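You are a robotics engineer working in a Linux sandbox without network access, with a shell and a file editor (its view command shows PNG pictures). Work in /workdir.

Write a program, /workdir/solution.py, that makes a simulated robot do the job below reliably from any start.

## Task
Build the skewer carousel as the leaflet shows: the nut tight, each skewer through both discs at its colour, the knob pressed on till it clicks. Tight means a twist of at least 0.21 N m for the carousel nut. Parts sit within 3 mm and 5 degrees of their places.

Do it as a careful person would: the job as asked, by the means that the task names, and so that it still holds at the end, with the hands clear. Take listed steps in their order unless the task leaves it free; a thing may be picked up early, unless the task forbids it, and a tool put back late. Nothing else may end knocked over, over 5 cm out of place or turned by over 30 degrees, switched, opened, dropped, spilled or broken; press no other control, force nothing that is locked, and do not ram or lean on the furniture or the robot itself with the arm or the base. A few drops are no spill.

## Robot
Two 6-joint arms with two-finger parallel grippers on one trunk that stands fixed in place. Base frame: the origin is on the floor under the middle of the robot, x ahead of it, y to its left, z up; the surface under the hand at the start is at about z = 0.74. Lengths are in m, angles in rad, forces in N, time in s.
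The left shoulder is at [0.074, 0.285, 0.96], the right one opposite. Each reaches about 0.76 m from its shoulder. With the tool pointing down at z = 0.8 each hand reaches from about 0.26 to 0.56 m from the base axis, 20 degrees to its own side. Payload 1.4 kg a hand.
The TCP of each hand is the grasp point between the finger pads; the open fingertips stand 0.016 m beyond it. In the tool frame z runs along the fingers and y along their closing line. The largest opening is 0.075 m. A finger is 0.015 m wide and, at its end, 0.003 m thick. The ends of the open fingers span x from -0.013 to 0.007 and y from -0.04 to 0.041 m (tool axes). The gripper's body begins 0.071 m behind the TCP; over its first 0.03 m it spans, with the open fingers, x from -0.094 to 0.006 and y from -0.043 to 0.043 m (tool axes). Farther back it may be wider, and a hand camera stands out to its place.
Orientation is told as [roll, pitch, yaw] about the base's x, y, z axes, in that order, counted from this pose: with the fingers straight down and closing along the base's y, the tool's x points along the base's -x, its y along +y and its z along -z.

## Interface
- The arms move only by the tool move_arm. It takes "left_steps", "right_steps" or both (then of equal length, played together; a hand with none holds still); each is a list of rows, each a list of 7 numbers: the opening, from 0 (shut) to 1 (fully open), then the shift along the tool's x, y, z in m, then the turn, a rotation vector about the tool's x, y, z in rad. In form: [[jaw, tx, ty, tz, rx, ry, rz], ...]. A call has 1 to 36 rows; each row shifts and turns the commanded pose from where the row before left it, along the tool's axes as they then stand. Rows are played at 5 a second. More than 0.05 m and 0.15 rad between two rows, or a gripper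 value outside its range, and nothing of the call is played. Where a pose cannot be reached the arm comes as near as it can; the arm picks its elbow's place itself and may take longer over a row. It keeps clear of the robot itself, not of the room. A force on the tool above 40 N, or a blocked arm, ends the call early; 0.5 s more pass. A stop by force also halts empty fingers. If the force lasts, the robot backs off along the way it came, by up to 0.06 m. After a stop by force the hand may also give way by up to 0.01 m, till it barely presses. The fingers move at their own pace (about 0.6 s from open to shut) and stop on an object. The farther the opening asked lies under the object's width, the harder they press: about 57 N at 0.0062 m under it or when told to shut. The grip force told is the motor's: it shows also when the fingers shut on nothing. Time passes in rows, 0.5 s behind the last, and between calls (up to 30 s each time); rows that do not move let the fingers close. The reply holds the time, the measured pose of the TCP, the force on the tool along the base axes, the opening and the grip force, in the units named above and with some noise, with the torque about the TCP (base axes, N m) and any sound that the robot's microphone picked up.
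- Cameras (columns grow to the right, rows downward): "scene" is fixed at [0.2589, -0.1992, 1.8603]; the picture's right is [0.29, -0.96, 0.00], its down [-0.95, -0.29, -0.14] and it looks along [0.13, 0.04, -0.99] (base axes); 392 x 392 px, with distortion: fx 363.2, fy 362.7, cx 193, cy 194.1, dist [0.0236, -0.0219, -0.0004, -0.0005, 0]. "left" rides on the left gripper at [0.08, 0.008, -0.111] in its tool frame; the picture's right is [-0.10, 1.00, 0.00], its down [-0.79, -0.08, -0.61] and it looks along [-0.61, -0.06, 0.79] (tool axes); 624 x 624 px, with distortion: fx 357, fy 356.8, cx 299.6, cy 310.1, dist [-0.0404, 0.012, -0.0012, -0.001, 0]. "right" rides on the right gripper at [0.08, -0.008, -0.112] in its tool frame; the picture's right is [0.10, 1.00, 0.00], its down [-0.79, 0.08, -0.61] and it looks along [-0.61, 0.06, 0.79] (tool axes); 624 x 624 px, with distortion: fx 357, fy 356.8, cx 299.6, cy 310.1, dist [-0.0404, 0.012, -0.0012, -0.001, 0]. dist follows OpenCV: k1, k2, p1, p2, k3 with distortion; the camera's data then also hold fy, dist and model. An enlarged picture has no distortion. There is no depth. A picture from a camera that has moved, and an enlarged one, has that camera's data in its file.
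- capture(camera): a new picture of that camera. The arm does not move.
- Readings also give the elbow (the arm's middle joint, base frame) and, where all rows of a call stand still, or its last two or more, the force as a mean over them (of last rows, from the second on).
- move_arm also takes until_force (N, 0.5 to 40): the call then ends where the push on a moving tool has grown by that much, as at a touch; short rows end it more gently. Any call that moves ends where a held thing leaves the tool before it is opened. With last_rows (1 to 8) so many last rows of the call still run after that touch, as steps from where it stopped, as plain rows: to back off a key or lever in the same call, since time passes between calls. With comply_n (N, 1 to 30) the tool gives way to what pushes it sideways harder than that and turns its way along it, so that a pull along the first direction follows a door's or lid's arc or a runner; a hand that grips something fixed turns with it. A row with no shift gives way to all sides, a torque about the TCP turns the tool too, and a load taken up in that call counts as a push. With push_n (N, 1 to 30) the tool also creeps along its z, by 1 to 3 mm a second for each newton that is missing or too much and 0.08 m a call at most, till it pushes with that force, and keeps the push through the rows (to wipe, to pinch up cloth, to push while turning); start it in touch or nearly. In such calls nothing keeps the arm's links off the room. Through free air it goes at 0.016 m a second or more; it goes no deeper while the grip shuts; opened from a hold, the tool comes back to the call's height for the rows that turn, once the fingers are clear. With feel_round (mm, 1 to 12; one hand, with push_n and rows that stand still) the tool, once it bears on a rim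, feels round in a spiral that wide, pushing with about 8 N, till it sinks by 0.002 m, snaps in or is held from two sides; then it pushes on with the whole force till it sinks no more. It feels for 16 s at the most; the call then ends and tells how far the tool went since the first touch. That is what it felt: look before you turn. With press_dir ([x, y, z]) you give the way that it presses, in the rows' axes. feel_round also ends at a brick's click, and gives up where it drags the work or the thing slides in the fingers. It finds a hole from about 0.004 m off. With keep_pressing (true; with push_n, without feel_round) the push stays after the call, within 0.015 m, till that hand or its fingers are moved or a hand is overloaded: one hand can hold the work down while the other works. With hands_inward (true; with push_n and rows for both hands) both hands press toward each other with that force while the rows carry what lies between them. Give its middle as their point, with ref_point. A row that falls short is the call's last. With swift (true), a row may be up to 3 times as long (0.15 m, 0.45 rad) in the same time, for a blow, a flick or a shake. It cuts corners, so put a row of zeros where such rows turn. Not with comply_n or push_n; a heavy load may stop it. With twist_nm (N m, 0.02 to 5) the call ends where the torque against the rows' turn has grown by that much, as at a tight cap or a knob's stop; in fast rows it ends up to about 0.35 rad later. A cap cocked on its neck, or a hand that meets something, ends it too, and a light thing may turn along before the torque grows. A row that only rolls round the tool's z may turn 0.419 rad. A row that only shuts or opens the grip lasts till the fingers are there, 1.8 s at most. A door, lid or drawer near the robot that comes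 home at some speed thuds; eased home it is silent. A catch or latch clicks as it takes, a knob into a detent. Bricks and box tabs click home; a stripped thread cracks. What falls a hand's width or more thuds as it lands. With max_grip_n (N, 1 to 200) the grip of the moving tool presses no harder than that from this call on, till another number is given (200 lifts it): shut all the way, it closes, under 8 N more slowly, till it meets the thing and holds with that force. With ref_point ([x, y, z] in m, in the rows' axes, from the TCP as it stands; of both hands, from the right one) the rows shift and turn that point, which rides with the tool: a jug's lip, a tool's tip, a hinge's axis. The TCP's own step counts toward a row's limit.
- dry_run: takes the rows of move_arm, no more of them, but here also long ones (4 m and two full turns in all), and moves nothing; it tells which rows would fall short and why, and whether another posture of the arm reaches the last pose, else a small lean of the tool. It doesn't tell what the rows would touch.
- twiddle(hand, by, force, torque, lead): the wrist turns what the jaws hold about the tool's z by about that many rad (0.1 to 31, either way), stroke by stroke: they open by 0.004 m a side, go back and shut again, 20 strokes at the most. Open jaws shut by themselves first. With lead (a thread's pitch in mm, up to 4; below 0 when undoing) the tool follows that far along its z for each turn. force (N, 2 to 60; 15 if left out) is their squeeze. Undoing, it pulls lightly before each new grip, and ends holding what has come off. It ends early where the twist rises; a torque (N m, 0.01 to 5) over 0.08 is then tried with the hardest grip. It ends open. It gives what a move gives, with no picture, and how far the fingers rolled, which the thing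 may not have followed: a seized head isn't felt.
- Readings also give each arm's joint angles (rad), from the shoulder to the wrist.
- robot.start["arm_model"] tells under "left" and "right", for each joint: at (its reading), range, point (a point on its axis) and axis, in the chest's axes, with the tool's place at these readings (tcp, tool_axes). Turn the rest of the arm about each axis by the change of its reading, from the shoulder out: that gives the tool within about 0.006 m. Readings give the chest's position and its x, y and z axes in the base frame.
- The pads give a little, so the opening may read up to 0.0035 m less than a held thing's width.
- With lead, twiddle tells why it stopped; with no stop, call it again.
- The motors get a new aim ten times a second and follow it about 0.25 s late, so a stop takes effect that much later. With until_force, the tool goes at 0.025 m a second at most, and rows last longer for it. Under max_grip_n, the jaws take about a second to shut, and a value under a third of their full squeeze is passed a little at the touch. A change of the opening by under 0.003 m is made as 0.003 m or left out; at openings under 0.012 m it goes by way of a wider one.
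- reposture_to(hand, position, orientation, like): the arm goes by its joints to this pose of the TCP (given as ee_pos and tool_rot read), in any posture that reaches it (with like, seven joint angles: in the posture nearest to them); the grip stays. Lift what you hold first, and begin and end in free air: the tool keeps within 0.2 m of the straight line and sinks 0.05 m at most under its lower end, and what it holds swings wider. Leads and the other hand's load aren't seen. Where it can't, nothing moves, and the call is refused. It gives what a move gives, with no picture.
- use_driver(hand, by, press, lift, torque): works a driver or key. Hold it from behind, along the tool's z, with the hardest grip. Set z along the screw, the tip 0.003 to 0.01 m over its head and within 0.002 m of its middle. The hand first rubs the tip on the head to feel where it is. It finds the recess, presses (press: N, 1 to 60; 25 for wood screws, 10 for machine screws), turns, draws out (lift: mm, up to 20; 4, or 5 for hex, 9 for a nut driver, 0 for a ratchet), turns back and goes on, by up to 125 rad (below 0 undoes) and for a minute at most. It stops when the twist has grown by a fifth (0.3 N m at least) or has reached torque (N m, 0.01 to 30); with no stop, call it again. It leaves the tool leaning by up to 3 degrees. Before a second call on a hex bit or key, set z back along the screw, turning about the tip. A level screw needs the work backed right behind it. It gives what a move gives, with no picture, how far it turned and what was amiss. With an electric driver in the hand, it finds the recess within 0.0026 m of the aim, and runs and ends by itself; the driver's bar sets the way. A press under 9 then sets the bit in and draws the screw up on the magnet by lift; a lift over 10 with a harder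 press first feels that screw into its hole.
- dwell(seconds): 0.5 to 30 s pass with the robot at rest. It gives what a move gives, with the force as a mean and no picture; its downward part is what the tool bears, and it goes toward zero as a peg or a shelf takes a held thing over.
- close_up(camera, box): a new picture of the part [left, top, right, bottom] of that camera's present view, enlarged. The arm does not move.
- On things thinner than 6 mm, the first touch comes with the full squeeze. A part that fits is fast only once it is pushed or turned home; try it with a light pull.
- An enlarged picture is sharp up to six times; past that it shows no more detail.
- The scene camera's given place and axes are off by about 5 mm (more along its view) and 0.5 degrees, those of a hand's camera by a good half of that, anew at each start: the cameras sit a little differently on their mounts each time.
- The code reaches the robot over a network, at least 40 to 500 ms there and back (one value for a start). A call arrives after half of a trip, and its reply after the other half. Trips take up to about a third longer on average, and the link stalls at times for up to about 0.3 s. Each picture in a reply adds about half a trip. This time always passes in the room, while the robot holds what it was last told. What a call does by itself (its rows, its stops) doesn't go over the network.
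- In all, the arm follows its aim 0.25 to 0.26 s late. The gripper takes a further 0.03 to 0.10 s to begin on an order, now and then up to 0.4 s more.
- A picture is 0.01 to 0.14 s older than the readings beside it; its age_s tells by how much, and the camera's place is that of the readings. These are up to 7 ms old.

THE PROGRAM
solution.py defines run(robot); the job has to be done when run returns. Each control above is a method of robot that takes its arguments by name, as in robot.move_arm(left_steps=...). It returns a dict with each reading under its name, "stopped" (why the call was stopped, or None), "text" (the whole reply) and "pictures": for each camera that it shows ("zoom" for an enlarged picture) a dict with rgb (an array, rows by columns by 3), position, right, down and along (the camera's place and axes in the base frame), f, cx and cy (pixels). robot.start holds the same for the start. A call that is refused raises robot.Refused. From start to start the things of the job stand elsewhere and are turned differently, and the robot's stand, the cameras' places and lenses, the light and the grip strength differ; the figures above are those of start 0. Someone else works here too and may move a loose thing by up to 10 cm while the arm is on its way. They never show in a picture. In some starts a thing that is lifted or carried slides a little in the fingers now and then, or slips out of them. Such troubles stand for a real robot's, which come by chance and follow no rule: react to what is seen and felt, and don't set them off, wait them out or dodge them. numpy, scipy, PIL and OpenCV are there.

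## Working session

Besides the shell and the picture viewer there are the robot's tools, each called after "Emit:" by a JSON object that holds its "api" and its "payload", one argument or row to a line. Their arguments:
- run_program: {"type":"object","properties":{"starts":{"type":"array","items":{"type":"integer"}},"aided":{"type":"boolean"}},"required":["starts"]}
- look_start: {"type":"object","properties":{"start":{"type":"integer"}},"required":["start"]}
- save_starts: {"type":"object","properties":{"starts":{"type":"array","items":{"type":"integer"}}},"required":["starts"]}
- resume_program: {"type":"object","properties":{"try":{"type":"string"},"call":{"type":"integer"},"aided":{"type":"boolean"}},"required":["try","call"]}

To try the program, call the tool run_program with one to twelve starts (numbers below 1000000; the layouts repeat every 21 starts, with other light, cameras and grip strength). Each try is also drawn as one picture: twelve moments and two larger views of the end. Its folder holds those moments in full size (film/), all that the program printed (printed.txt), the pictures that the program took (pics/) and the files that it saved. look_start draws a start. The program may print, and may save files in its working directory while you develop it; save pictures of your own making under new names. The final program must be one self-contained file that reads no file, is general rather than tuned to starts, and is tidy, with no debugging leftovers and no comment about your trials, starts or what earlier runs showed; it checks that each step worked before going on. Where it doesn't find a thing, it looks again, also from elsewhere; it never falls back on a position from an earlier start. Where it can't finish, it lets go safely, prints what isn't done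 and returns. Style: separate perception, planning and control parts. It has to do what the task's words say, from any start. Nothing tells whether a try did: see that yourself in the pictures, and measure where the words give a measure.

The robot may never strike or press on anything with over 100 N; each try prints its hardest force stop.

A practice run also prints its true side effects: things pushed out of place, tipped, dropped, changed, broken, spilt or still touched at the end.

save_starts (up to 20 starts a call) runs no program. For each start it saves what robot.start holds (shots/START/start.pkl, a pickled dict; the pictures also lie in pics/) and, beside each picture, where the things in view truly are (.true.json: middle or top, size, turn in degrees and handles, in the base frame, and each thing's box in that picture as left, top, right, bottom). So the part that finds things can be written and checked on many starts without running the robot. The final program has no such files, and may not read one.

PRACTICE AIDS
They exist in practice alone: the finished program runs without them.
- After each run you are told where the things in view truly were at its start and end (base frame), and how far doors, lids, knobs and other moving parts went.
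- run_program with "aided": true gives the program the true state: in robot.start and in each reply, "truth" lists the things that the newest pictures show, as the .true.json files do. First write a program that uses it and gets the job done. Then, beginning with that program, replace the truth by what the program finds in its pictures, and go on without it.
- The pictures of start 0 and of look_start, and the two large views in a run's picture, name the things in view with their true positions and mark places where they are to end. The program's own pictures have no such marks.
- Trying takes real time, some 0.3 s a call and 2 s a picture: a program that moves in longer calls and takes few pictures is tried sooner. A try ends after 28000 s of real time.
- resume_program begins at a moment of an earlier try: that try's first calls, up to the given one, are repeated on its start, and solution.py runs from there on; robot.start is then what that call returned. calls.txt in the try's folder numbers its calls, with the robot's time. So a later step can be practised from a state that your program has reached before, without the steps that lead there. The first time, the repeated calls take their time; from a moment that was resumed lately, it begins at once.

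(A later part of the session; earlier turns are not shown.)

```bash
cd /workdir; awk '/^RESULT 16/{f=1} /^RESULT 17/{f=0} f' runs/072_start1034/log.txt | awk '!/wriggle/ || (NR%6==0)' | cut -c1-140 | head -70; echo ======; awk '/^RESULT 9/{f=1} /^RESULT 10/{f=0} f' runs/072_start35/log.txt | awk '!/wriggle/ || (NR%6==0)' | cut -c1-140 | head -52
```

```text
RESULT 16 silver disc slant 0 ok 11 lowered 13 swing 3.5 F [-4.7  4.4] | pulls 0.00:0+ swing 1.8 | e [-0.5  1.3  0. ] -6.8
  [148 c1004 l] load silver disc 0.77 tilt 0.2 err [15.   3.4 -0. ] yaw 0.9 true tilt 0 change [ 0.1 -0.  -0. ] [-0.  -0.  -0.1]
    c1006 l travel off [-4.5 -0.3 -3.1] rot 1.1 F [ 1.5 -0.2  0. ] Mz 0.02 gap 30.8
    c1009 l sink off [0.6 0.  2. ] rot 0.4 F [0.3 1.5 0.5] Mz 0.01 gap 30.8
    c1010 l sink off [0.4 0.2 1.2] rot 0.5 F [-0.2  0.   2. ] Mz 0.04 gap 30.8
pick silver disc left direct  cost 0.3 lean 50 at [556.1 247.5 747.1] tilt 0
    c1014 l travel off [-0.7 -0.4 -1.5] rot 0.4 F [ 3.3 -1.4 -2.2] Mz 0.06 gap 46.0
  [149 c1015 l] look silver disc 0.80 tilt 0.5 err [12.4  5.2 -2.2] yaw 0.2 true tilt 0 change [-1.   1.6 -1.3] [ 0.4  0.4 -0. ]
  [150 c1017 l] look silver disc 0.79 tilt 0.4 err [12.7  5.  -2.2] yaw 0.2 true tilt 0 change [ 0.1 -0.3  0. ] [-0.  -0.1 -0. ]
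    c1020 l sink off [-0.7  0.   0.5] rot 0.3 F [ 0.7 -0.8  1.1] Mz -0.02 gap 46.0
    c1021 l shut off [-0.4 -0.   0.5] rot 0.2 F [-1.5 -0.3  2.9] Mz -0.04 gap 31.2
  [151 c1023 l] load silver disc 0.77 tilt 1.5 err [12.6  3.9 -1.6] yaw 0.2 true tilt 1 change [ 1.  -0.3  0.5] [-0.  -0.1  0. ]
    c1024 l travel off [-3.8  3.2 -3. ] rot 1.4 F [ 0.9 -0.6  0.2] Mz -0.02 gap 31.2
  [152 c1026 l] look foot 0.75 tilt 0.2 err [16.8  3.7 -0.5] yaw 2.0 true tilt 0 change [ 0.2 -0.5 -0.3] [-0.2  0.1  0.4]
  [153 c1027 l] load silver disc 0.75 tilt 1.5 err [16.3  4.2  0.3] yaw 0.4 true tilt 2 change [ 0.1 -0.1 -0. ] [ 0.  0. -0.]
    c1028 l sink off [-0.3 -0.7 -0.1] rot 0.2 F [-0.4 -0.9 -0.1] Mz -0.01 gap 31.2
    c1032 l gate off [ 1.  -0.4  0.5] rot 0.2 F [ 0.4  0.2 -3.9] Mz -0.01 gap 31.2
    c1033 l sink off [-0.4  0.1  2.7] rot 0.4 F [-0.5  0.4 -0.6] Mz -0.04 gap 31.2
    c1034 l sink off [-0.1 -0.   0.1] rot 0.2 F [-0.1 -0.1 -0.6] Mz -0.05 gap 31.2
    c1035 l sink off [0.3 0.3 0.5] rot 0.6 F [-0.6 -0.2  1.1] Mz 0.03 gap 31.2
    c1036 l gate off [-0.  -0.  -0.4] rot 0.4 F [-1.6 -0.1 -1. ] Mz -0.01 gap 31.2
    c1037 l sink off [ 2.3 -2.6 15.6] rot 1.1 F [-3.5  2.2  0.9] Mz 0.06 gap 31.2 STOP
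    c1038 l sink off [ 3.5 -3.3 14.2] rot 1.5 F [-2.7  2.7  1. ] Mz 0.02 gap 31.2 STOP
    c1039 l sink off [ 3.8 -2.7 13.9] rot 1.2 F [-3.1  2.8 -0.5] Mz 0.05 gap 31.2 STOP
BLOCKED at 154.0
    c1046 l sink off [-0.1  0.3 10.7] rot 0.3 F [-1.3  1.8 -0.9] Mz 0.06 gap 31.2 STOP
    c1047 l sink off [-0.2  0.2 10.6] rot 0.3 F [-1.4  0.5  1.7] Mz 0.08 gap 31.2 STOP
BLOCKED at 150.6
    c1052 l wriggle 8 off [-0.  -0.6  2.4] rot 0.8 F [-3.1 -1.1  7.7] Mz 0.26 gap 31.2
    c1058 l wriggle 10 off [-0.1 -0.4  2.8] rot 1.9 F [-3.9  4.9  5.2] Mz -0.34 gap 31.2
    c1063 l sink off [ 0.4 -0.8  8.6] rot 0.9 F [-2.2  0.7  2.4] Mz 0.12 gap 31.2 STOP
    c1064 l sink off [ 0.4 -0.4  8.9] rot 0.7 F [-2.4  2.4 -1.4] Mz 0.13 gap 31.2 STOP
BLOCKED at 148.9
    c1071 l wriggle 10 off [ 0.1 -0.2  3.8] rot 2.1 F [-2.7  3.1  4.4] Mz -0.15 gap 31.2
    c1077 l wriggle 12 off [ 0.8 -0.6  3.1] rot 6.6 F [-1.2 -3.2  5.4] Mz 0.25 gap 30.8
    c1083 l wriggle 12 off [ 0.7 -0.2  2.8] rot 6.8 F [-1.  -2.9  4.6] Mz 0.41 gap 30.8
    c1089 l wriggle 14 off [ 0.4 -0.7  3. ] rot 7.7 F [-2.9  4.1  2.8] Mz -0.35 gap 30.8
    c1091 l sink off [1.2 0.2 8.5] rot 1.1 F [-2.3  2.7 -0.7] Mz -0.01 gap 30.8 STOP
    c1092 l sink off [ 1.2 -0.1  8.3] rot 0.8 F [-0.6 -1.8  1. ] Mz -0.26 gap 30.8 STOP
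BLOCKED at 148.4
  [154 c1094 l] slid silver disc 0.66 tilt 8.9 err [16.4  3.3 -0.4] yaw 8.9 true tilt 9 change [-4.6  1.8  1.2] [3.1 8.2 0.3]
    c1095 l sink off [ -2.7   0.4 -12.1] rot 6.4 F [-1.1  2.5 -2.3] Mz 0.00 gap 30.8 STOP
    c1096 l sink off [ -3.5   0.3 -11.8] rot 4.2 F [ 0.7  1.1 -3.1] Mz 0.00 gap 30.8 STOP
    c1100 l gate off [-0.7  1.5 -0.3] rot 0.3 F [-0.5 -0.6 -1.6] Mz 0.06 gap 30.8
    c1101 l sink off [ 0.1  2.1 16.1] rot 1.0 F [-0.9  0.5 -0.9] Mz 0.02 gap 30.8 STOP
    c1102 l sink off [ 0.1  0.6 12.8] rot 0.6 F [-1.6  0.3 -1.2] Mz 0.07 gap 30.8 STOP
    c1103 l sink off [ 0.1  0.4 11.8] rot 0.4 F [-3.9  1.4  1.5] Mz 0.12 gap 30.8 STOP
BLOCKED at 151.8
    c1105 l wriggle 9 off [0.1 0.8 3. ] rot 1.4 F [-4.4  4.6  5.2] Mz -0.02 gap 30.8
    c1111 l wriggle 9 off [0.2 0.6 2.1] rot 1.3 F [-4.3  4.6  5.3] Mz -0.19 gap 30.8
    c1116 l sink off [ 0.1 -0.3  9.4] rot 0.4 F [-5.7  1.5  1.9] Mz 0.25 gap 30.8 STOP
    c1117 l sink off [ 0.3 -0.3  9.4] rot 0.2 F [-5.4  1.5  2.8] Mz 0.21 gap 30.8 STOP
BLOCKED at 149.4
    c1124 l wriggle 8 off [0.8 0.2 2.7] rot 0.4 F [-4.7  3.9  5.2] Mz -0.01 gap 30.8
    c1130 l wriggle 8 off [ 0.7 -0.5  2.5] rot 0.8 F [-3.  -1.5  5.1] Mz 0.04 gap 31.2
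    c1136 l wriggle 8 off [ 0.8 -0.5  2.5] rot 0.7 F [-3.4  2.9  2.7] Mz 0.02 gap 31.2
    c1142 l wriggle 8 off [ 1.  -0.8  2.5] rot 0.6 F [-2.3 -3.1  4. ] Mz 0.13 gap 31.2
    c1144 l sink off [ 2.  -0.7  7.8] rot 1.4 F [-4.9  2.5  1.8] Mz 0.08 gap 31.2 STOP
    c1145 l sink off [ 2.1 -0.5  6.2] rot 0.9 F [-11.6   6.3  11.6] Mz 0.09 gap 31.2
    c1146 l sink off [ 2.9 -0.9  5.1] rot 1.4 F [-15.3   7.4  19. ] Mz 0.06 gap 31.2
    c1148 l sink off [ 3.5 -0.3 16.9] rot 1.5 F [-6.   2.5  1.7] Mz 0.11 gap 31.2 STOP
    c1149 l sink off [ 2.4 -0.9 16.7] rot 0.6 F [-4.4  2.1  0.9] Mz 0.15 gap 31.2 STOP
release at 146.7 planned 130.0 seat 48.0
    c1155 l wriggle 10 off [ 1.8 -1.1  3.9] rot 2.1 F [-2.8  4.4  3.9] Mz -0.40 gap 30.8
    c1161 l wriggle 8 off [ 2.1 -1.2  3.3] rot 1.0 F [ 0.1 -2.9  3.2] Mz 0.28 gap 30.8
    c1167 l wriggle 8 off [ 2.2 -0.8  3.2] rot 1.1 F [-0.8  2.   1.5] Mz 0.07 gap 30.8
    c1173 l wriggle 8 off [ 2.2 -1.5  3.5] rot 0.6 F [ 0.3 -1.7  4.1] Mz 0.05 gap 30.8
    c1175 l sink off [ 3.  -1.2 16.9] rot 0.7 F [ 0.6 -1.2 -2.2] Mz 0.18 gap 30.8 STOP
    c1176 l sink off [ 2.6 -1.2 16.8] rot 0.2 F [ 1.4 -0.9 -2.7] Mz 0.07 gap 30.8 STOP
release at 146.8 planned 130.0 seat 48.0
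======
RESULT 9 silver disc slant 0.05 ok 14 lowered 33 swing 3.9 F [-2.5  4.6] | pulls 0.00:0+ swing 0.2 | e [-1.   1.8  0. ] 6.3
    c677 l travel off [-3.   2.2 -4.4] rot 1.4 F [-1.3 -0.8 -3.1] Mz 0.03 gap 30.9
  [111 c679 l] look foot 0.68 tilt 0.8 err [-5.7 -0.6  0.6] yaw 1.3 true tilt 0 change [ 1.2 -2.2  0.5] [-0.5 -0.6  1.1]
  [112 c680 l] load silver disc 0.71 tilt 1.4 err [-5.4  0.6  0.9] yaw -0.6 true tilt 1 change [ 0.1 -0.1 -0. ] [ 0. -0.  0.]
    c681 l sink off [-2.1  0.2 -1.2] rot 0.7 F [-0.6  0.7 -0.4] Mz 0.00 gap 30.9
    c685 l gate off [-0.5 -0.4 -0.5] rot 0.2 F [-0.5 -0.2 -2.6] Mz 0.02 gap 30.9
    c686 l sink off [-0.6  0.  -1. ] rot 0.3 F [-0.2 -0.5 -0.8] Mz 0.01 gap 30.9
    c687 l sink off [-0.3  0.1  0.2] rot 0.5 F [0.9 1.  1.6] Mz -0.05 gap 30.9
    c687 l gate off [-0.3  0.1  0.2] rot 0.5 F [0.9 1.  1.6] Mz -0.05 gap 30.9
    c688 l sink off [ 0.3 -2.3 14.6] rot 1.0 F [-2.9  0.9  5. ] Mz 0.03 gap 30.9 STOP
    c689 l sink off [ 0.8 -2.9 14.6] rot 0.9 F [-3.   4.5  7.5] Mz -0.15 gap 30.9 STOP
BLOCKED at 154.6
    c692 l sink off [ 1.5 -1.2 12.6] rot 1.0 F [-11.5   7.5  10.9] Mz -0.15 gap 30.9 STOP
BLOCKED at 152.7
    c696 l sink off [ 0.6 -1.2 12.4] rot 0.9 F [-15.    8.7  13.4] Mz 0.02 gap 30.9 STOP
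BLOCKED at 152.4
  [113 c699 l] slid silver disc 0.32 tilt 13.0 err [-7.1  3.3  1.1] yaw 1.4 true tilt 11 change [-5.   6.1  3.4] [ 7.  11.6  1.8]
    c700 l sink off [ 0.7 -0.2 -8.5] rot 0.9 F [-0.6  0.6  3.3] Mz -0.07 gap 30.9 STOP
    c701 l sink off [ 0.3  0.2 -8.3] rot 0.6 F [ 3.1 -2.   0. ] Mz -0.14 gap 30.9 STOP
    c705 l gate off [-1.6  1.3 -0.9] rot 0.6 F [1.1 1.1 0.3] Mz -0.03 gap 30.9
    c706 l sink off [-0.4  1.8 13.3] rot 0.3 F [-2.8  3.1  2.7] Mz 0.07 gap 30.9 STOP
    c707 l sink off [ 0.1  2.5 13.2] rot 0.6 F [-4.4  2.1  1.8] Mz 0.06 gap 30.9 STOP
BLOCKED at 153.2
    c713 l wriggle 9 off [1.1 0.2 3.3] rot 1.5 F [-11.8   6.2   9.3] Mz 0.14 gap 30.9
    c717 l sink off [ 0.3  0.8 10. ] rot 0.1 F [-5.5  2.3  3.8] Mz 0.15 gap 30.9 STOP
    c718 l sink off [0.4 1.  9.7] rot 0.1 F [-6.2  2.8  3. ] Mz 0.15 gap 30.9 STOP
BLOCKED at 149.7
    c725 l wriggle 8 off [ 0.1 -0.5  2.4] rot 0.8 F [-12.   10.6  10.3] Mz 0.01 gap 30.9
    c731 l wriggle 10 off [ 0.2 -0.6  1.8] rot 1.2 F [-12.5  11.3  11.9] Mz -0.56 gap 30.9
    c737 l wriggle 10 off [ 0.4 -0.9  1.9] rot 1.5 F [-4.6  7.6  9.8] Mz -0.66 gap 30.9
    c743 l wriggle 10 off [ 1.  -1.3  2.3] rot 1.5 F [-8.7 10.8 11.4] Mz -0.54 gap 30.9
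    c744 l sink off [ 1.2 -1.   7. ] rot 1.3 F [-13.2   8.5  14.1] Mz -0.10 gap 30.9 STOP
    c745 l sink off [ 1.1 -1.9  8.1] rot 1.3 F [-11.7  10.4  13. ] Mz -0.19 gap 30.9 STOP
BLOCKED at 148.1
    c748 l sink off [ 0.2 -0.1  6.9] rot 0.5 F [-15.5   9.2  14.3] Mz 0.08 gap 30.9 STOP
    c750 l sink off [-0.1 -0.3 15.9] rot 0.8 F [-13.4   8.3  16.8] Mz 0.02 gap 30.9 STOP
release at 146.1 planned 130.0 seat 48.0
   TEXT call 753 stopped in row 2 (left hand): the force on the tool passed its limit at 42 N (the readings are from after the stop); the co
    c753 l sink off [ 0.8 -0.8 16.6] rot 1.4 F [-14.7  10.3  13.4] Mz -0.07 gap 30.9 STOP
  [114 c754 l] slid silver disc 0.62 tilt 13.4 err [-7.  -0.3 -1.8] yaw -3.1 true tilt 13 change [-6.3  3.8  2.4] [ 7.5 12.4 -1.4]
    c756 l lift off [ 0.6 -0.  -2.6] rot 0.2 F [-6.   6.   1.9] Mz -0.08 gap 30.9
    c757 l lift off [-1.2  1.  -4.7] rot 0.9 F [  8.8  -4.8 -13.5] Mz -0.10 gap 30.9
    c759 l lift off [ 0.2 -0.1 -2.3] rot 0.2 F [ 3.2 -2.5 -7.1] Mz -0.11 gap 30.9
    c760 l lift off [-2.8  2.  -4.8] rot 1.4 F [  7.2  -4.5 -13.6] Mz -0.11 gap 30.9
    c761 l lift wrist 0.03 off [-3.3  2.6 -5. ] rot 1.3 F [ 6.8 -3.  -8.4] Mz -0.10 gap 30.9
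    c762 l lift wrist 0.05 off [-3.2  2.7 -5.2] rot 1.3 F [ 3.2 -1.3 -7.9] Mz -0.09 gap 30.9
    c763 l lift back off [-3.1  2.3 -5. ] rot 1.4 F [  6.1  -4.1 -11.8] Mz -0.11 gap 30.9
    c765 l lift off [ 0.4 -0.5 -2.5] rot 0.5 F [-0.5  1.7 -3.7] Mz -0.12 gap 30.9
    c766 l lift off [-1.9  1.  -4.9] rot 1.0 F [  5.8  -6.2 -12.5] Mz -0.06 gap 30.9
    c767 l lift wrist 0.04 off [-1.8  0.9 -4.5] rot 0.9 F [  3.8  -3.8 -12.2] Mz -0.05 gap 30.9
    c768 l lift wrist 0.08 off [-1.4  1.1 -3.9] rot 0.8 F [  4.9  -5.4 -16.2] Mz -0.03 gap 30.9
    c769 l lift back off [-3.3  2.6 -4.7] rot 1.1 F [ 8.4 -5.5 -9.8] Mz -0.10 gap 30.9
```

```bash
cd /workdir; ls; wc -l src/*; cat dev/exp_bar5.py
```

```text
dev
final_062.py
old
pics
runs
shots
solution.py
src
src_bak_040
src_bak_044
src_bak_053
src_bak_061
src_bak_064
src_bak_068
src_bak_070
start0
   133 src/a_geometry.py
    74 src/b_arm.py
   337 src/c_fit.py
   178 src/d_parts.py
   189 src/e_map.py
   154 src/f_search.py
   206 src/g_eyes.py
   429 src/h_plan.py
   187 src/i_hand.py
   178 src/j_scout.py
   440 src/k_handling.py
   182 src/l_job.py
  2687 total
SL=[0.0]; _F=[]
def _out(hand): return unit((hand.pose[:3,3]-hand.linkage.base)*[1,1,0])
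def wriggle(self, hand, destination):
    height = destination.height(hand.pose @ hand.hold); out=_out(hand)
    poses = [destination.tool(hand.hold, height - (4 if not SL[0] else 3) * MM, k * 1.5 * DEG) for k in range(-8, 9)]
    path = hand.linkage.joints(np.array(poses))
    commands, allowed = hand.commands(path), np.flatnonzero(hand.linkage.margin(path) > 0)
    k, way = 8, 1 if hand.reading('ft_torque')[2] > 0 else -1
    for _ in range(24):
        if k + way not in allowed or way * hand.reading('ft_torque')[2] < -0.25:
            way = -way
        k += way * (k + way in allowed)
        stopped = hand.send([commands[k]+SL[0]*WRIST])
        if stopped: raise Trouble(stopped)
        trace(hand, 'wriggle %d' % k, destination.tool(hand.hold, height - 4 * MM)); f=np.array(hand.reading('ft_force')); _F.append((f@out,f[2]))
        if destination.height(hand.pose @ hand.hold) < height - 2.5 * MM:
            break
    if SL[0]: hand.send([hand.command-SL[0]*WRIST])
    destination.seen = destination.seen @ pose(rot_z(difference(destination.seen, hand.pose @ hand.hold)[5]))
Handling.wriggle=wriggle
WRIST=np.eye(6)[3]
def pull(h,hand,d,slant):
    start=hand.pose; out=_out(hand); top=BAR_TOP+8*MM-d.height(start@hand.hold); binds=0
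    for z in np.arange(4*MM,top+4*MM,4*MM):
        goal=shift(z=z)@start; hand.glide(goal); trace(hand,'lift',goal); c=hand.command
        if goal[2,3]-hand.pose[2,3]>2.5*MM and slant:
            for k in (0.5,1):
                hand.send([c-k*slant*WRIST]); trace(hand,'lift wrist %.2f'%(k*slant),goal); binds+=1
                if goal[2,3]-hand.pose[2,3]<2*MM: break
            hand.send([c]); trace(hand,'lift back',goal)
        if gap(hand.pose,goal)>5.5*MM or hand.reading('ft_force')[2]<-12: return binds,False
    return binds,True
def experiment(job):
    h=job.handling; job.survey(); job.fetch_foot(); rng=np.random.default_rng(int(job.foot.T[0,3]*1e6)); k0=rng.integers(3)
    for trial in range(TRIALS):
        if trial%len(SLANTS)==0: a=rng.uniform(0,6.28); m=rng.uniform(1,3)*MM; e=(m*math.cos(a),m*math.sin(a),0); y=rng.choice([-1,1])*rng.uniform(3,8)*DEG
        part=PARTS[trial*len(PARTS)//TRIALS]; SL[0]=SLANTS[(trial+k0)%len(SLANTS)]; _F.clear()
        d=Destination(part,job.foot); r='?'; n=job.robot.n; h1=None
        try:
            job.fetch_foot()
            if h.holder is not None and h.holder.load is not part: h.put_down(h.holder)
            hand=h.holder
            if hand is None: hand=h.pick_up(job.scout.need(part),d); hand=h.make_ready(hand,d); h0=hand.hold
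            hand.travel(d.foot.T @ shift(z=d.hover) @ inverse(hand.hold)); h.line_up(hand,d)
            h.pass_gate(hand,d,d.gates[0]); d.seen=d.seen@upright(e,y); h1=hand.hold; n=job.robot.n
            h.pass_bar_top(hand,d); r='ok %d'%(job.robot.n-n); n=job.robot.n
            d.deep=max(d.deep,0.13); hand.planner.release_height=lambda d,hold: d.deep
            h.lower(hand,d); r+=' lowered %d'%(job.robot.n-n)
        except Trouble as t:
            r+=' T:'+str(t)[:40]
            if h1 is None:
                print('RESULT',trial,r); h.recover(); continue
        job.world.loosen(job.foot,None,2*MM,1.5*DEG)
        h.eyes.look_at_load(hand); s1=norm(difference(h1,hand.hold)[3:])/DEG; h1=hand.hold; pulls=[]
        for k in range(6):
            hand.relax(); slant=(0,0.05,0.08,0.05,0.1,0.08)[k]; b,ok=pull(h,hand,d,slant); pulls.append('%.2f:%d%s'%(slant,b,'+' if ok else '-'))
            if ok: break
        h.eyes.look_at_load(hand)
        print('RESULT',trial,part.name,'slant',SL[0],r,'swing %.1f'%s1,'F',np.mean(_F,0) if _F else '-','| pulls',*pulls,'swing %.1f'%(norm(difference(h1,hand.hold)[3:])/DEG),'| e',np.array(e)*1000,'%.1f'%(y/DEG))
        if not ok: return
        hand.glide(d.tool(hand.hold,d.hover))
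        if norm(difference(h0,hand.hold)[3:])>5*DEG: h.put_down(hand)
def run(robot):
    job=Job(Counted(robot))
    try: experiment(job)
    except Exception: print(traceback.format_exc())
```

```bash
cd /workdir; cat src/k_handling.py
```

```text
# ======================================================================================
# Control: taking parts, passing them on and putting them in
# ======================================================================================

class Handling:
    """Moves parts with both hands, looking and feeling at each step.

    origin: where the held part came from. lost: a thing that was not seen where the map has it.
    """

    def __init__(self, world, eyes, hands):
        self.world, self.eyes, self.hands = world, eyes, hands
        self.origin = self.lost = None

    @property
    def holder(self):
        return next((hand for hand in self.hands if hand.load is not None), None)

    @property
    def clicked(self):
        """Whether a click was heard since the last part was brought over its place."""
        return any(sound in hand.heard for hand in self.hands for sound in ('snap', 'click'))

    def sight(self, hand, thing, slack=6 * MM, detail=()):
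        """The thing's pose as this hand sees it now."""
        if not self.eyes.look(hand, thing, slack, detail):
            self.lost = thing
            raise Trouble(f'the {thing.part.name} is not where it was')
        return self.world.as_seen(thing)

    def grip(self, hand, thing, grasp, in_air=False):
        """Closes a hand on a thing, and returns how the thing then sits in it."""
        def short_of(T, distance):
            return T @ grasp @ shift(z=-distance) if in_air else backed(T @ grasp, [distance])[0]

        hand.opening = jaw_room(thing.part)
        hand.travel(short_of(thing.T, HOVER), alone=not in_air)
        hand.glide(short_of(self.sight(hand, thing, 15 * MM), 25 * MM))
        seen = self.sight(hand, thing)
        hand.settle(short_of(seen, 20 * MM), within=MM)
        blocked = hand.sink(seen @ grasp, 11) > 3 * MM
        if not blocked:
            hand.settle(seen @ grasp, within=MM, tries=2)
            hold = inverse(hand.pose) @ seen
            hand.set_jaws(0)
            trace(hand, 'shut', seen @ grasp)  # DEBUG
        self.world.remove(thing)
        if blocked or not hand.grips(thing.part):
            raise Trouble(f'the fingers missed the {thing.part.name}')
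        middle = apply(hold, apply(grasp, PAD)[2] * UP)
        return pose(turn_onto(hold[:3, 2], hold[:3, 2] * [1, 0, 1]), middle * [1, 0, 1]) @ pose(p=-middle) @ hold

    def lift(self, hand, least=0.0):
        """Raises the held part straight up until it is clear of what it stands in, on or close beside.
        Along the shaft it goes in short steps, and a part that binds there is let go."""
        part, start, heights = hand.load, hand.pose, np.arange(0, 0.21, 0.004)
        points = apply(start @ hand.hold, np.vstack([part.points, (0, 0, 0)])) + heights[:, None, None] * UP
        near = self.world.distance(points).min(1) < 12 * MM
        threaded = np.logical_and.accumulate(near & (self.world.distance(points[:, -1], fixtures=False) < 0))
        goals = raised(start, heights + 4 * MM)
        reachable = hand.linkage.margin(hand.linkage.joints(goals)) > 0
        for goal, in_reach in zip(goals[threaded], reachable):
            if not in_reach or hand.slide(goal) or gap(hand.pose, goal) > 5.5 * MM:
                self.leave(hand, jaw_room(part))
                raise Trouble(f'the {part.name} binds on the shaft')
            trace(hand, 'lift', goal)  # DEBUG
        hand.glide(shift(z=max(least, heights[near & reachable].max(initial=0) + 5 * MM)) @ start, step=0.008)

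    def pick_up(self, things, destination):
        """Takes one of the things, if possible with a hand and grasp that can also put it in."""
        for goal, strict in ((destination, True), (destination, False), (None, True), (None, False)):
            options = []
            for thing, hand in itertools.product(things, self.hands):
                if not options or min(option[1] for option in options) > 1.5:
                    planner = hand.planner if strict else hand.planner.lenient()
                    options.append((*planner.pick(thing, goal), hand, thing))
            grasp, _, hand, thing = min(options, key=lambda option: option[1])
            if grasp is not None:
                break
        else:
            self.world.remove(things[0])
            raise Trouble(f'no hand can take the {destination.part.name}')
        print('pick', thing.part.name, hand.side, 'direct' if goal else 'HANDOVER', '' if strict else 'LENIENT', 'cost %.1f lean %.0f' % (_, math.atan2(-grasp[2, 0], -grasp[2, 2]) / DEG), 'at', thing.T[:3, 3] / MM, 'tilt %.0f' % (tilt_of(thing.T) / DEG))  # DEBUG
        try:
            hand.hold = self.grip(hand, thing, grasp)
        except Trouble:
            hand.planner.misses += [thing.T @ grasp] * (self.lost is None)
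            raise
        hand.load, self.origin = thing.part, hand.pose @ hand.hold
        self.lift(hand, 0.03)
        self.eyes.look_at_load(hand)
        return hand

    def aim(self, hand, destination):
        """Chooses how to turn the held part for its place; tells whether the hand can put it there."""
        for planner in (hand.planner, hand.planner.lenient()):
            costs = planner.placings(destination, inverse(hand.hold)[None])[0]
            if np.isfinite(costs.min()):
                hand.hold = hand.hold @ inverse(hand.load.turns[costs.argmin()])
                return True
        return False

    def hand_over(self, giver, destination):
        """Passes the held part to the other hand, in a grasp that suits its place."""
        taker, part = giver.partner, giver.load
        offer, grasp = taker.planner.meeting(giver.planner, part, giver.hold, destination)
        if offer is None and part.stem is not None:
            offer, grasp = taker.planner.meeting(giver.planner, part, giver.hold, None)
        if offer is None:
            self.put_down(giver)
            raise Trouble(f'the {part.name} needs another grasp')
        giver.travel(offer)
        self.eyes.look_at_load(giver)
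        thing = Thing(part, giver.pose @ giver.hold)
        self.world.things.append(thing)
        giver.load = None
        try:
            hold = self.grip(taker, thing, grasp, in_air=True)
        finally:
            giver.load = part
            if thing in self.world.things:
                self.world.remove(thing)
        giver.let_go(jaw_room(part))
        taker.load, taker.hold = part, hold
        giver.glide(giver.pose @ shift(z=-HOVER))
        giver.rest()
        self.eyes.look_at_load(taker)
        return taker

    def make_ready(self, hand, destination):
        """Passes the held part from hand to hand until one of them can put it in, and returns that one."""
        for _ in range(3):
            if self.aim(hand, destination):
                return hand
            hand = self.hand_over(hand, destination)
        raise Trouble(f'the {hand.load.name} sits badly in the fingers')

    def put_down(self, hand):
        """Sets the held part back where it came from, or on a free spot.
        A wide part may come down on its rim, and then swings level between the pads."""
        part = hand.load
        self.eyes.look_at_load(hand)
        for swing in (0, -10, 10, -20, 20, -30, 30) if part.flat else (0,):
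            hold = pose(rot_y(swing * DEG), PAD) @ pose(p=-PAD) @ hand.hold
            tool = hand.planner.lenient().setting_down(part, hold, self.origin)
            if tool is not None:
                break
        else:
            raise Trouble(f'there is no place for the {part.name}')
        hand.travel(shift(z=HOVER) @ tool)
        hand.hold = hold
        for offset in 2 * MM * Gate.OFFSETS[1:]:
            hand.settle(shift(*offset, HOVER - 10 * MM) @ tool, hand.hold[:3, 3])
            if hand.sink(shift(*offset) @ tool, 6) < 15 * MM:
                break
        else:
            raise Trouble(f'the {part.name} does not come down')
        self.world.things.append(Thing(part, hand.pose @ hand.hold))
        hand.let_go(jaw_room(part))
        hand.glide(backed(hand.pose, [HOVER])[0])

    def line_up(self, hand, destination):
        """Looks how the place and the held part stand to each other."""
        destination.seen = self.sight(hand, destination.foot, 12 * MM, destination.detail) @ destination.place
        if not self.eyes.look_at_load(hand):
            raise Trouble(f'the {hand.load.name} is not seen in the fingers')
        if np.isinf(hand.planner.lenient().placings(destination, inverse(hand.hold)[None])[0, 0]):
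            raise Trouble(f'the {hand.load.name} has slid in the fingers')

    def poise(self, hand, destination, height):
        """Brings the held part just above a height."""
        above = destination.tool(hand.hold, height + 5 * MM)
        if hand.pose[2, 3] > above[2, 3] + 4 * MM and hand.sink(above, 10, 5 * MM) > 6 * MM:
            raise Trouble(f'something is in the way of the {hand.load.name}')
        hand.settle(above, hand.hold[:3, 3])
        trace(hand, 'gate', above)  # DEBUG

    def gets_past(self, hand, destination, height, force):
        """Tells whether a push takes the held part well below a height."""
        depth = min(14 * MM, height - hand.load.seat)
        short = hand.sink(destination.tool(hand.hold, height - depth), force, 2 * MM)
        if short >= depth / 2: print('BLOCKED at %.1f' % (destination.height(hand.pose @ hand.hold) / MM))  # DEBUG
        return short < depth / 2

    def pass_gate(self, hand, destination, gate):
        """Lowers the held part through a narrow point; where it is stopped, tries beside."""
        for k, offset in enumerate(gate.OFFSETS):
            if gate is destination.gates[0] and (k or not hand.load.square):
                self.poise(hand, destination, gate.height)
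                self.line_up(hand, destination)
            hold, hand.hold = hand.hold, hand.hold @ gate.correction(hand.hold, offset)
            self.poise(hand, destination, gate.height)
            if self.gets_past(hand, destination, gate.height, 6):
                return
            hand.glide(destination.tool(hand.hold, gate.height + 5 * MM))
            hand.hold = hold
            self.world.loosen(destination.foot, None, 2 * MM, DEG)
        raise Trouble(f'the {hand.load.name} does not go in')

    def wriggle(self, hand, destination):
        """Turns the held part to and fro under a light push until it sinks, and keeps it turned so."""
        height = destination.height(hand.pose @ hand.hold)
        poses = [destination.tool(hand.hold, height - 4 * MM, k * 1.5 * DEG) for k in range(-8, 9)]
        path = hand.linkage.joints(np.array(poses))
        commands, allowed = hand.commands(path), np.flatnonzero(hand.linkage.margin(path) > 0)
        k, way = 8, 1 if hand.reading('ft_torque')[2] > 0 else -1
        for _ in range(24):
            if k + way not in allowed or way * hand.reading('ft_torque')[2] < -0.25:
                way = -way
            k += way * (k + way in allowed)
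            stopped = hand.send([commands[k]])
            if stopped:
                raise Trouble(stopped)
            trace(hand, 'wriggle %d' % k, poses[8])  # DEBUG
            if destination.height(hand.pose @ hand.hold) < height - 2.5 * MM:
                break
        destination.seen = destination.seen @ pose(rot_z(difference(destination.seen, hand.pose @ hand.hold)[5]))

    def works_down(self, hand, destination, force):
        """Tells whether the held part gets over the bar's tapered end. That end draws a part to the middle,
        so one that is stopped is wriggled right where it is, for as long as that gets it lower."""
        last = np.inf
        while not self.gets_past(hand, destination, BAR_TOP, force):
            hand.relax()
            x, y, height = difference(destination.seen, hand.pose @ hand.hold)[:3]
            if height > last - 0.8 * MM:
                return False
            destination.seen, last = destination.seen @ shift(x, y), height
            self.wriggle(hand, destination)
        return True

    def pass_bar_top(self, hand, destination):
        """Lowers the held part from the stud onto the square bar. Where that fails, it tries again
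        with a firmer push, and with the part turned if it has stayed high on the bar's corners."""
        for force, turn_by in ((8, 0), (12, 22), (12, -44), (12, 0)):
            self.poise(hand, destination, BAR_TOP)
            if self.works_down(hand, destination, force):
                return
            high = destination.height(hand.pose @ hand.hold) > BAR_TOP + 1.5 * MM
            self.eyes.look_at_load(hand)
            hand.sink(destination.tool(hand.hold, BAR_TOP + 8 * MM), 8)
            destination.seen = destination.seen @ pose(rot_z(high * turn_by * DEG))
        raise Trouble(f'the {hand.load.name} does not go on the bar')

    def lower(self, hand, destination):
        """Takes a part that is past the narrow points as far down as the hand can."""
        part, height = hand.load, hand.planner.release_height(destination, hand.hold)
        force, step = (10, 5 * MM) if part.square else (8, 3 * MM)
        for k in range(6):
            if k and part.square:
                if k % 2 == 0:
                    self.eyes.look_at_load(hand)
                self.wriggle(hand, destination)
            short = hand.sink(destination.tool(hand.hold, height), force, step)
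            print('release at %.1f planned %.1f seat %.1f' % (destination.height(hand.pose @ hand.hold) / MM, height / MM, part.seat / MM))  # DEBUG
            if height + short < max(height, destination.home) + 5 * MM:
                return
        raise Trouble(f'the {part.name} sticks on its way down')

    def put_in(self, hand, destination):
        """Brings the held part over its place and down, and leaves it there."""
        hand.travel(destination.foot.T @ destination.place @ shift(z=destination.hover) @ inverse(hand.hold))
        hand.heard = hand.partner.heard = ''
        self.line_up(hand, destination)
        try:
            for gate in destination.gates:
                self.pass_gate(hand, destination, gate)
            if hand.load.square:
                self.pass_bar_top(hand, destination)
            self.lower(hand, destination)
        finally:
            self.world.loosen(destination.foot, None, 2 * MM, 1.5 * DEG)
        self.leave(hand, jaw_room(hand.load))

    def press(self, foot, height):
        """Pushes down on the shaft's top with the shut fingertips, harder and harder, until it clicks."""
        tool, _, hand = min(((*hand.planner.pressing(foot.T @ shift(z=height)), hand) for hand in self.hands),
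                            key=lambda option: option[1])
        if tool is None:
            raise Trouble('no hand can press there')
        print('press', hand.side, 'lean %.0f' % (math.atan2(-tool[2, 0], -tool[2, 2]) / DEG))  # DEBUG
        hand.opening = 0.0
        hand.travel(foot.T @ shift(z=height + 30 * MM) @ tool)
        touch = self.sight(hand, foot, 8 * MM) @ shift(z=height) @ tool
        hand.settle(shift(z=5 * MM) @ touch, FINGERTIPS)
        hand.sink(touch, 6, 2 * MM)
        before = hand.reading('ft_force')[2]
        for _ in range(20):
            depth = touch[2, 3] - hand.pose[2, 3]
            if self.clicked or depth > 10 * MM or hand.reading('ft_force')[2] - before > 30:
                break
            if hand.slide(shift(z=-depth - 2.5 * MM) @ touch, step=1.3 * MM):
                break
            trace(hand, 'press', touch)  # DEBUG
        hand.relax()
        hand.glide(shift(z=30 * MM) @ touch)
        hand.set_jaws(0.03)
        self.world.loosen(foot, None, 2 * MM, DEG)

    def leave(self, hand, opening):
        """Opens the fingers and draws them back."""
        hand.let_go(opening)
        hand.glide(hand.pose @ RETREAT)

    def haul(self, foot, goal):
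        """Slides the foot over the table by its shaft."""
        opening = 0.05 if foot.riders else 0.04
        grasp, _, hand = min(((*hand.planner.hauling(foot, goal, opening), hand) for hand in self.hands),
                             key=lambda option: option[1])
        if grasp is None:
            return
        print('haul', hand.side, foot.T[:2, 3] / MM, goal[:2, 3] / MM)  # DEBUG
        hand.opening = opening
        hand.travel(foot.T @ grasp @ RETREAT)
        seen = self.sight(hand, foot, 12 * MM)
        hand.settle(seen @ grasp @ shift(z=-0.035), within=2 * MM)
        hand.glide(seen @ grasp)
        hand.settle(seen @ grasp, within=1.5 * MM, tries=2)
        hand.set_jaws(0)
        start = hand.pose
        try:
            if hand.reading('finger_gap') < 6 * MM:
                raise Trouble('the fingers missed the shaft')
            for way in np.linspace(0, (goal - seen)[:2, 3], 2 + int(gap(goal, seen) / 0.012))[1:]:
                hand.glide(shift(*way) @ start, step=0.006)
                trace(hand, 'haul', shift(*way) @ start)  # DEBUG
                if norm(hand.reading('ft_force')) > 28 or gap(hand.pose, shift(*way) @ start) > 0.035:
                    break
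            hand.relax()
            hand.relax()
        finally:
            moved = hand.pose @ inverse(start)
            spot = apply(moved @ seen, grasp[2, 3] * UP)
            self.world.loosen(foot, upright([*spot[:2], TABLE], yaw_of(moved @ seen)), 5 * MM, 1.5 * DEG)
        self.leave(hand, opening)
        self.sight(hand, foot, 12 * MM, FOOT.detail)

    def come_free(self):
        """Takes both hands off whatever they touch; a part that is still held stays in the fingers."""
        for hand in sorted(self.hands, key=lambda hand: hand.load is not None):
            hand.relax()
            if hand.load is not None and hand.grips(hand.load):
                self.lift(hand)
                continue
            if hand.load is not None:
                self.world.traces[hand.load] = hand.pose[:3, 3]
            if hand.load is not None or hand.opening == 0:
                hand.let_go(min(hand.reading('finger_gap') + 14 * MM, FULL_OPENING))
            if gap(hand.pose, hand.planner.rest()) > 0.03:
                ways = np.array([hand.pose @ RETREAT, backed(hand.pose, [0.04])[0], hand.pose])
                q = hand.linkage.joints(ways)
                ways, q = ways[hand.linkage.margin(q) > -0.02], q[hand.linkage.margin(q) > -0.02]
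                room = hand.planner.beside(hand.partner.solids()).room(q, hand.opening)
                hand.slide(ways[np.minimum(room, 0.01).argmax()])

    def recover(self):
        """Comes free after a trouble. A lost thing leaves the map only once the load is carried clear of it."""
        try:
            self.come_free()
            if self.lost is not None and self.holder is not None:
                self.holder.rest()
        finally:
            if self.lost in self.world.things:
                self.world.remove(self.lost)
            self.lost = None


class Screwing:
    """Runs the nut down its thread, stroke by stroke, and tightens it."""

    SEATED, TIGHT = 0.15, 0.3
    MOST_TURNS = 9

    def __init__(self, hand, axis, grasp, span, height):
        self.hand, self.axis, self.grasp, self.span, self.height = hand, axis, grasp, span, height
        self.idle = []

    def tool(self, angle, drop=0.0):
        return self.axis @ upright((self.height - drop) * UP, -angle) @ self.grasp

    def angle(self):
        """How far the hand has turned from the beginning of its stroke."""
        return self.span / 2 + wrap(yaw_of(self.tool(0) @ inverse(self.hand.pose)) - self.span / 2)

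    def twist(self):
        """The torque about the shaft, less what the readings show while the nut runs free."""
        hand = self.hand
        lever = hand.pose[:3, 3] - self.axis[:3, 3]
        torque = hand.reading('ft_torque')[2] + np.cross(lever, hand.reading('ft_force'))[2]
        return torque - (np.median(self.idle) if self.idle else 0.0)

    def turn(self, by, pace, **options):
        """Turns the held nut on; tells whether the twist ended that."""
        start = self.angle()
        angles = np.linspace(start, min(start + by, self.span), 2 + int(by / pace))[1:]
        poses = np.array([self.tool(a, (a - start) * PITCH / math.tau) for a in angles])
        stopped = self.hand.follow(self.hand.linkage.joints(poses), **options)
        if stopped and 'torque' not in stopped:
            raise Trouble(stopped)
        self.height = max(NUT.seat, self.height - (self.angle() - start) * PITCH / math.tau)
        trace(self.hand, 'turn %.0f h %.1f twist %.2f' % (self.angle() / DEG, self.height / MM, self.twist()), self.tool(self.angle()))  # DEBUG
        return bool(stopped)

    def take_hold(self):
        hand = self.hand
        hand.settle(self.tool(0, 0.5 * MM), within=1.2 * MM, tries=2)
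        hand.set_jaws(0)
        if not hand.grips(NUT):
            raise Trouble('the fingers missed the nut')

    def swing_back(self):
        hand = self.hand
        hand.let_go(jaw_room(NUT))
        angles = np.linspace(self.angle(), 0, 2 + int(abs(self.angle()) / 0.13))[1:]
        stopped = hand.follow(hand.linkage.joints(np.array([self.tool(a) for a in angles])))
        if stopped:
            raise Trouble(stopped)

    def run(self):
        """Returns the twist that the nut got; the hand still holds it then."""
        seated = False
        for _ in range(int(self.MOST_TURNS * math.tau / self.span)):
            self.take_hold()
            if not seated:
                pace = 0.13 if self.height > NUT.seat + 1.5 * MM else 0.07
                seated = self.turn(self.span, pace, twist_nm=self.SEATED)
                if not seated:
                    self.idle.append(self.twist() + (np.median(self.idle) if self.idle else 0.0))
            elif self.turn(min(self.span, 45 * DEG), 0.02, twist_nm=self.TIGHT):
                for _ in range(4):
                    if self.twist() < self.TIGHT:
                        self.turn(3 * DEG, 0.03)
                if self.twist() > self.TIGHT - 0.04:
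                    return self.twist()
            else:
                seated = self.twist() > self.SEATED
            self.swing_back()
        raise Trouble('the nut does not get tight')
```

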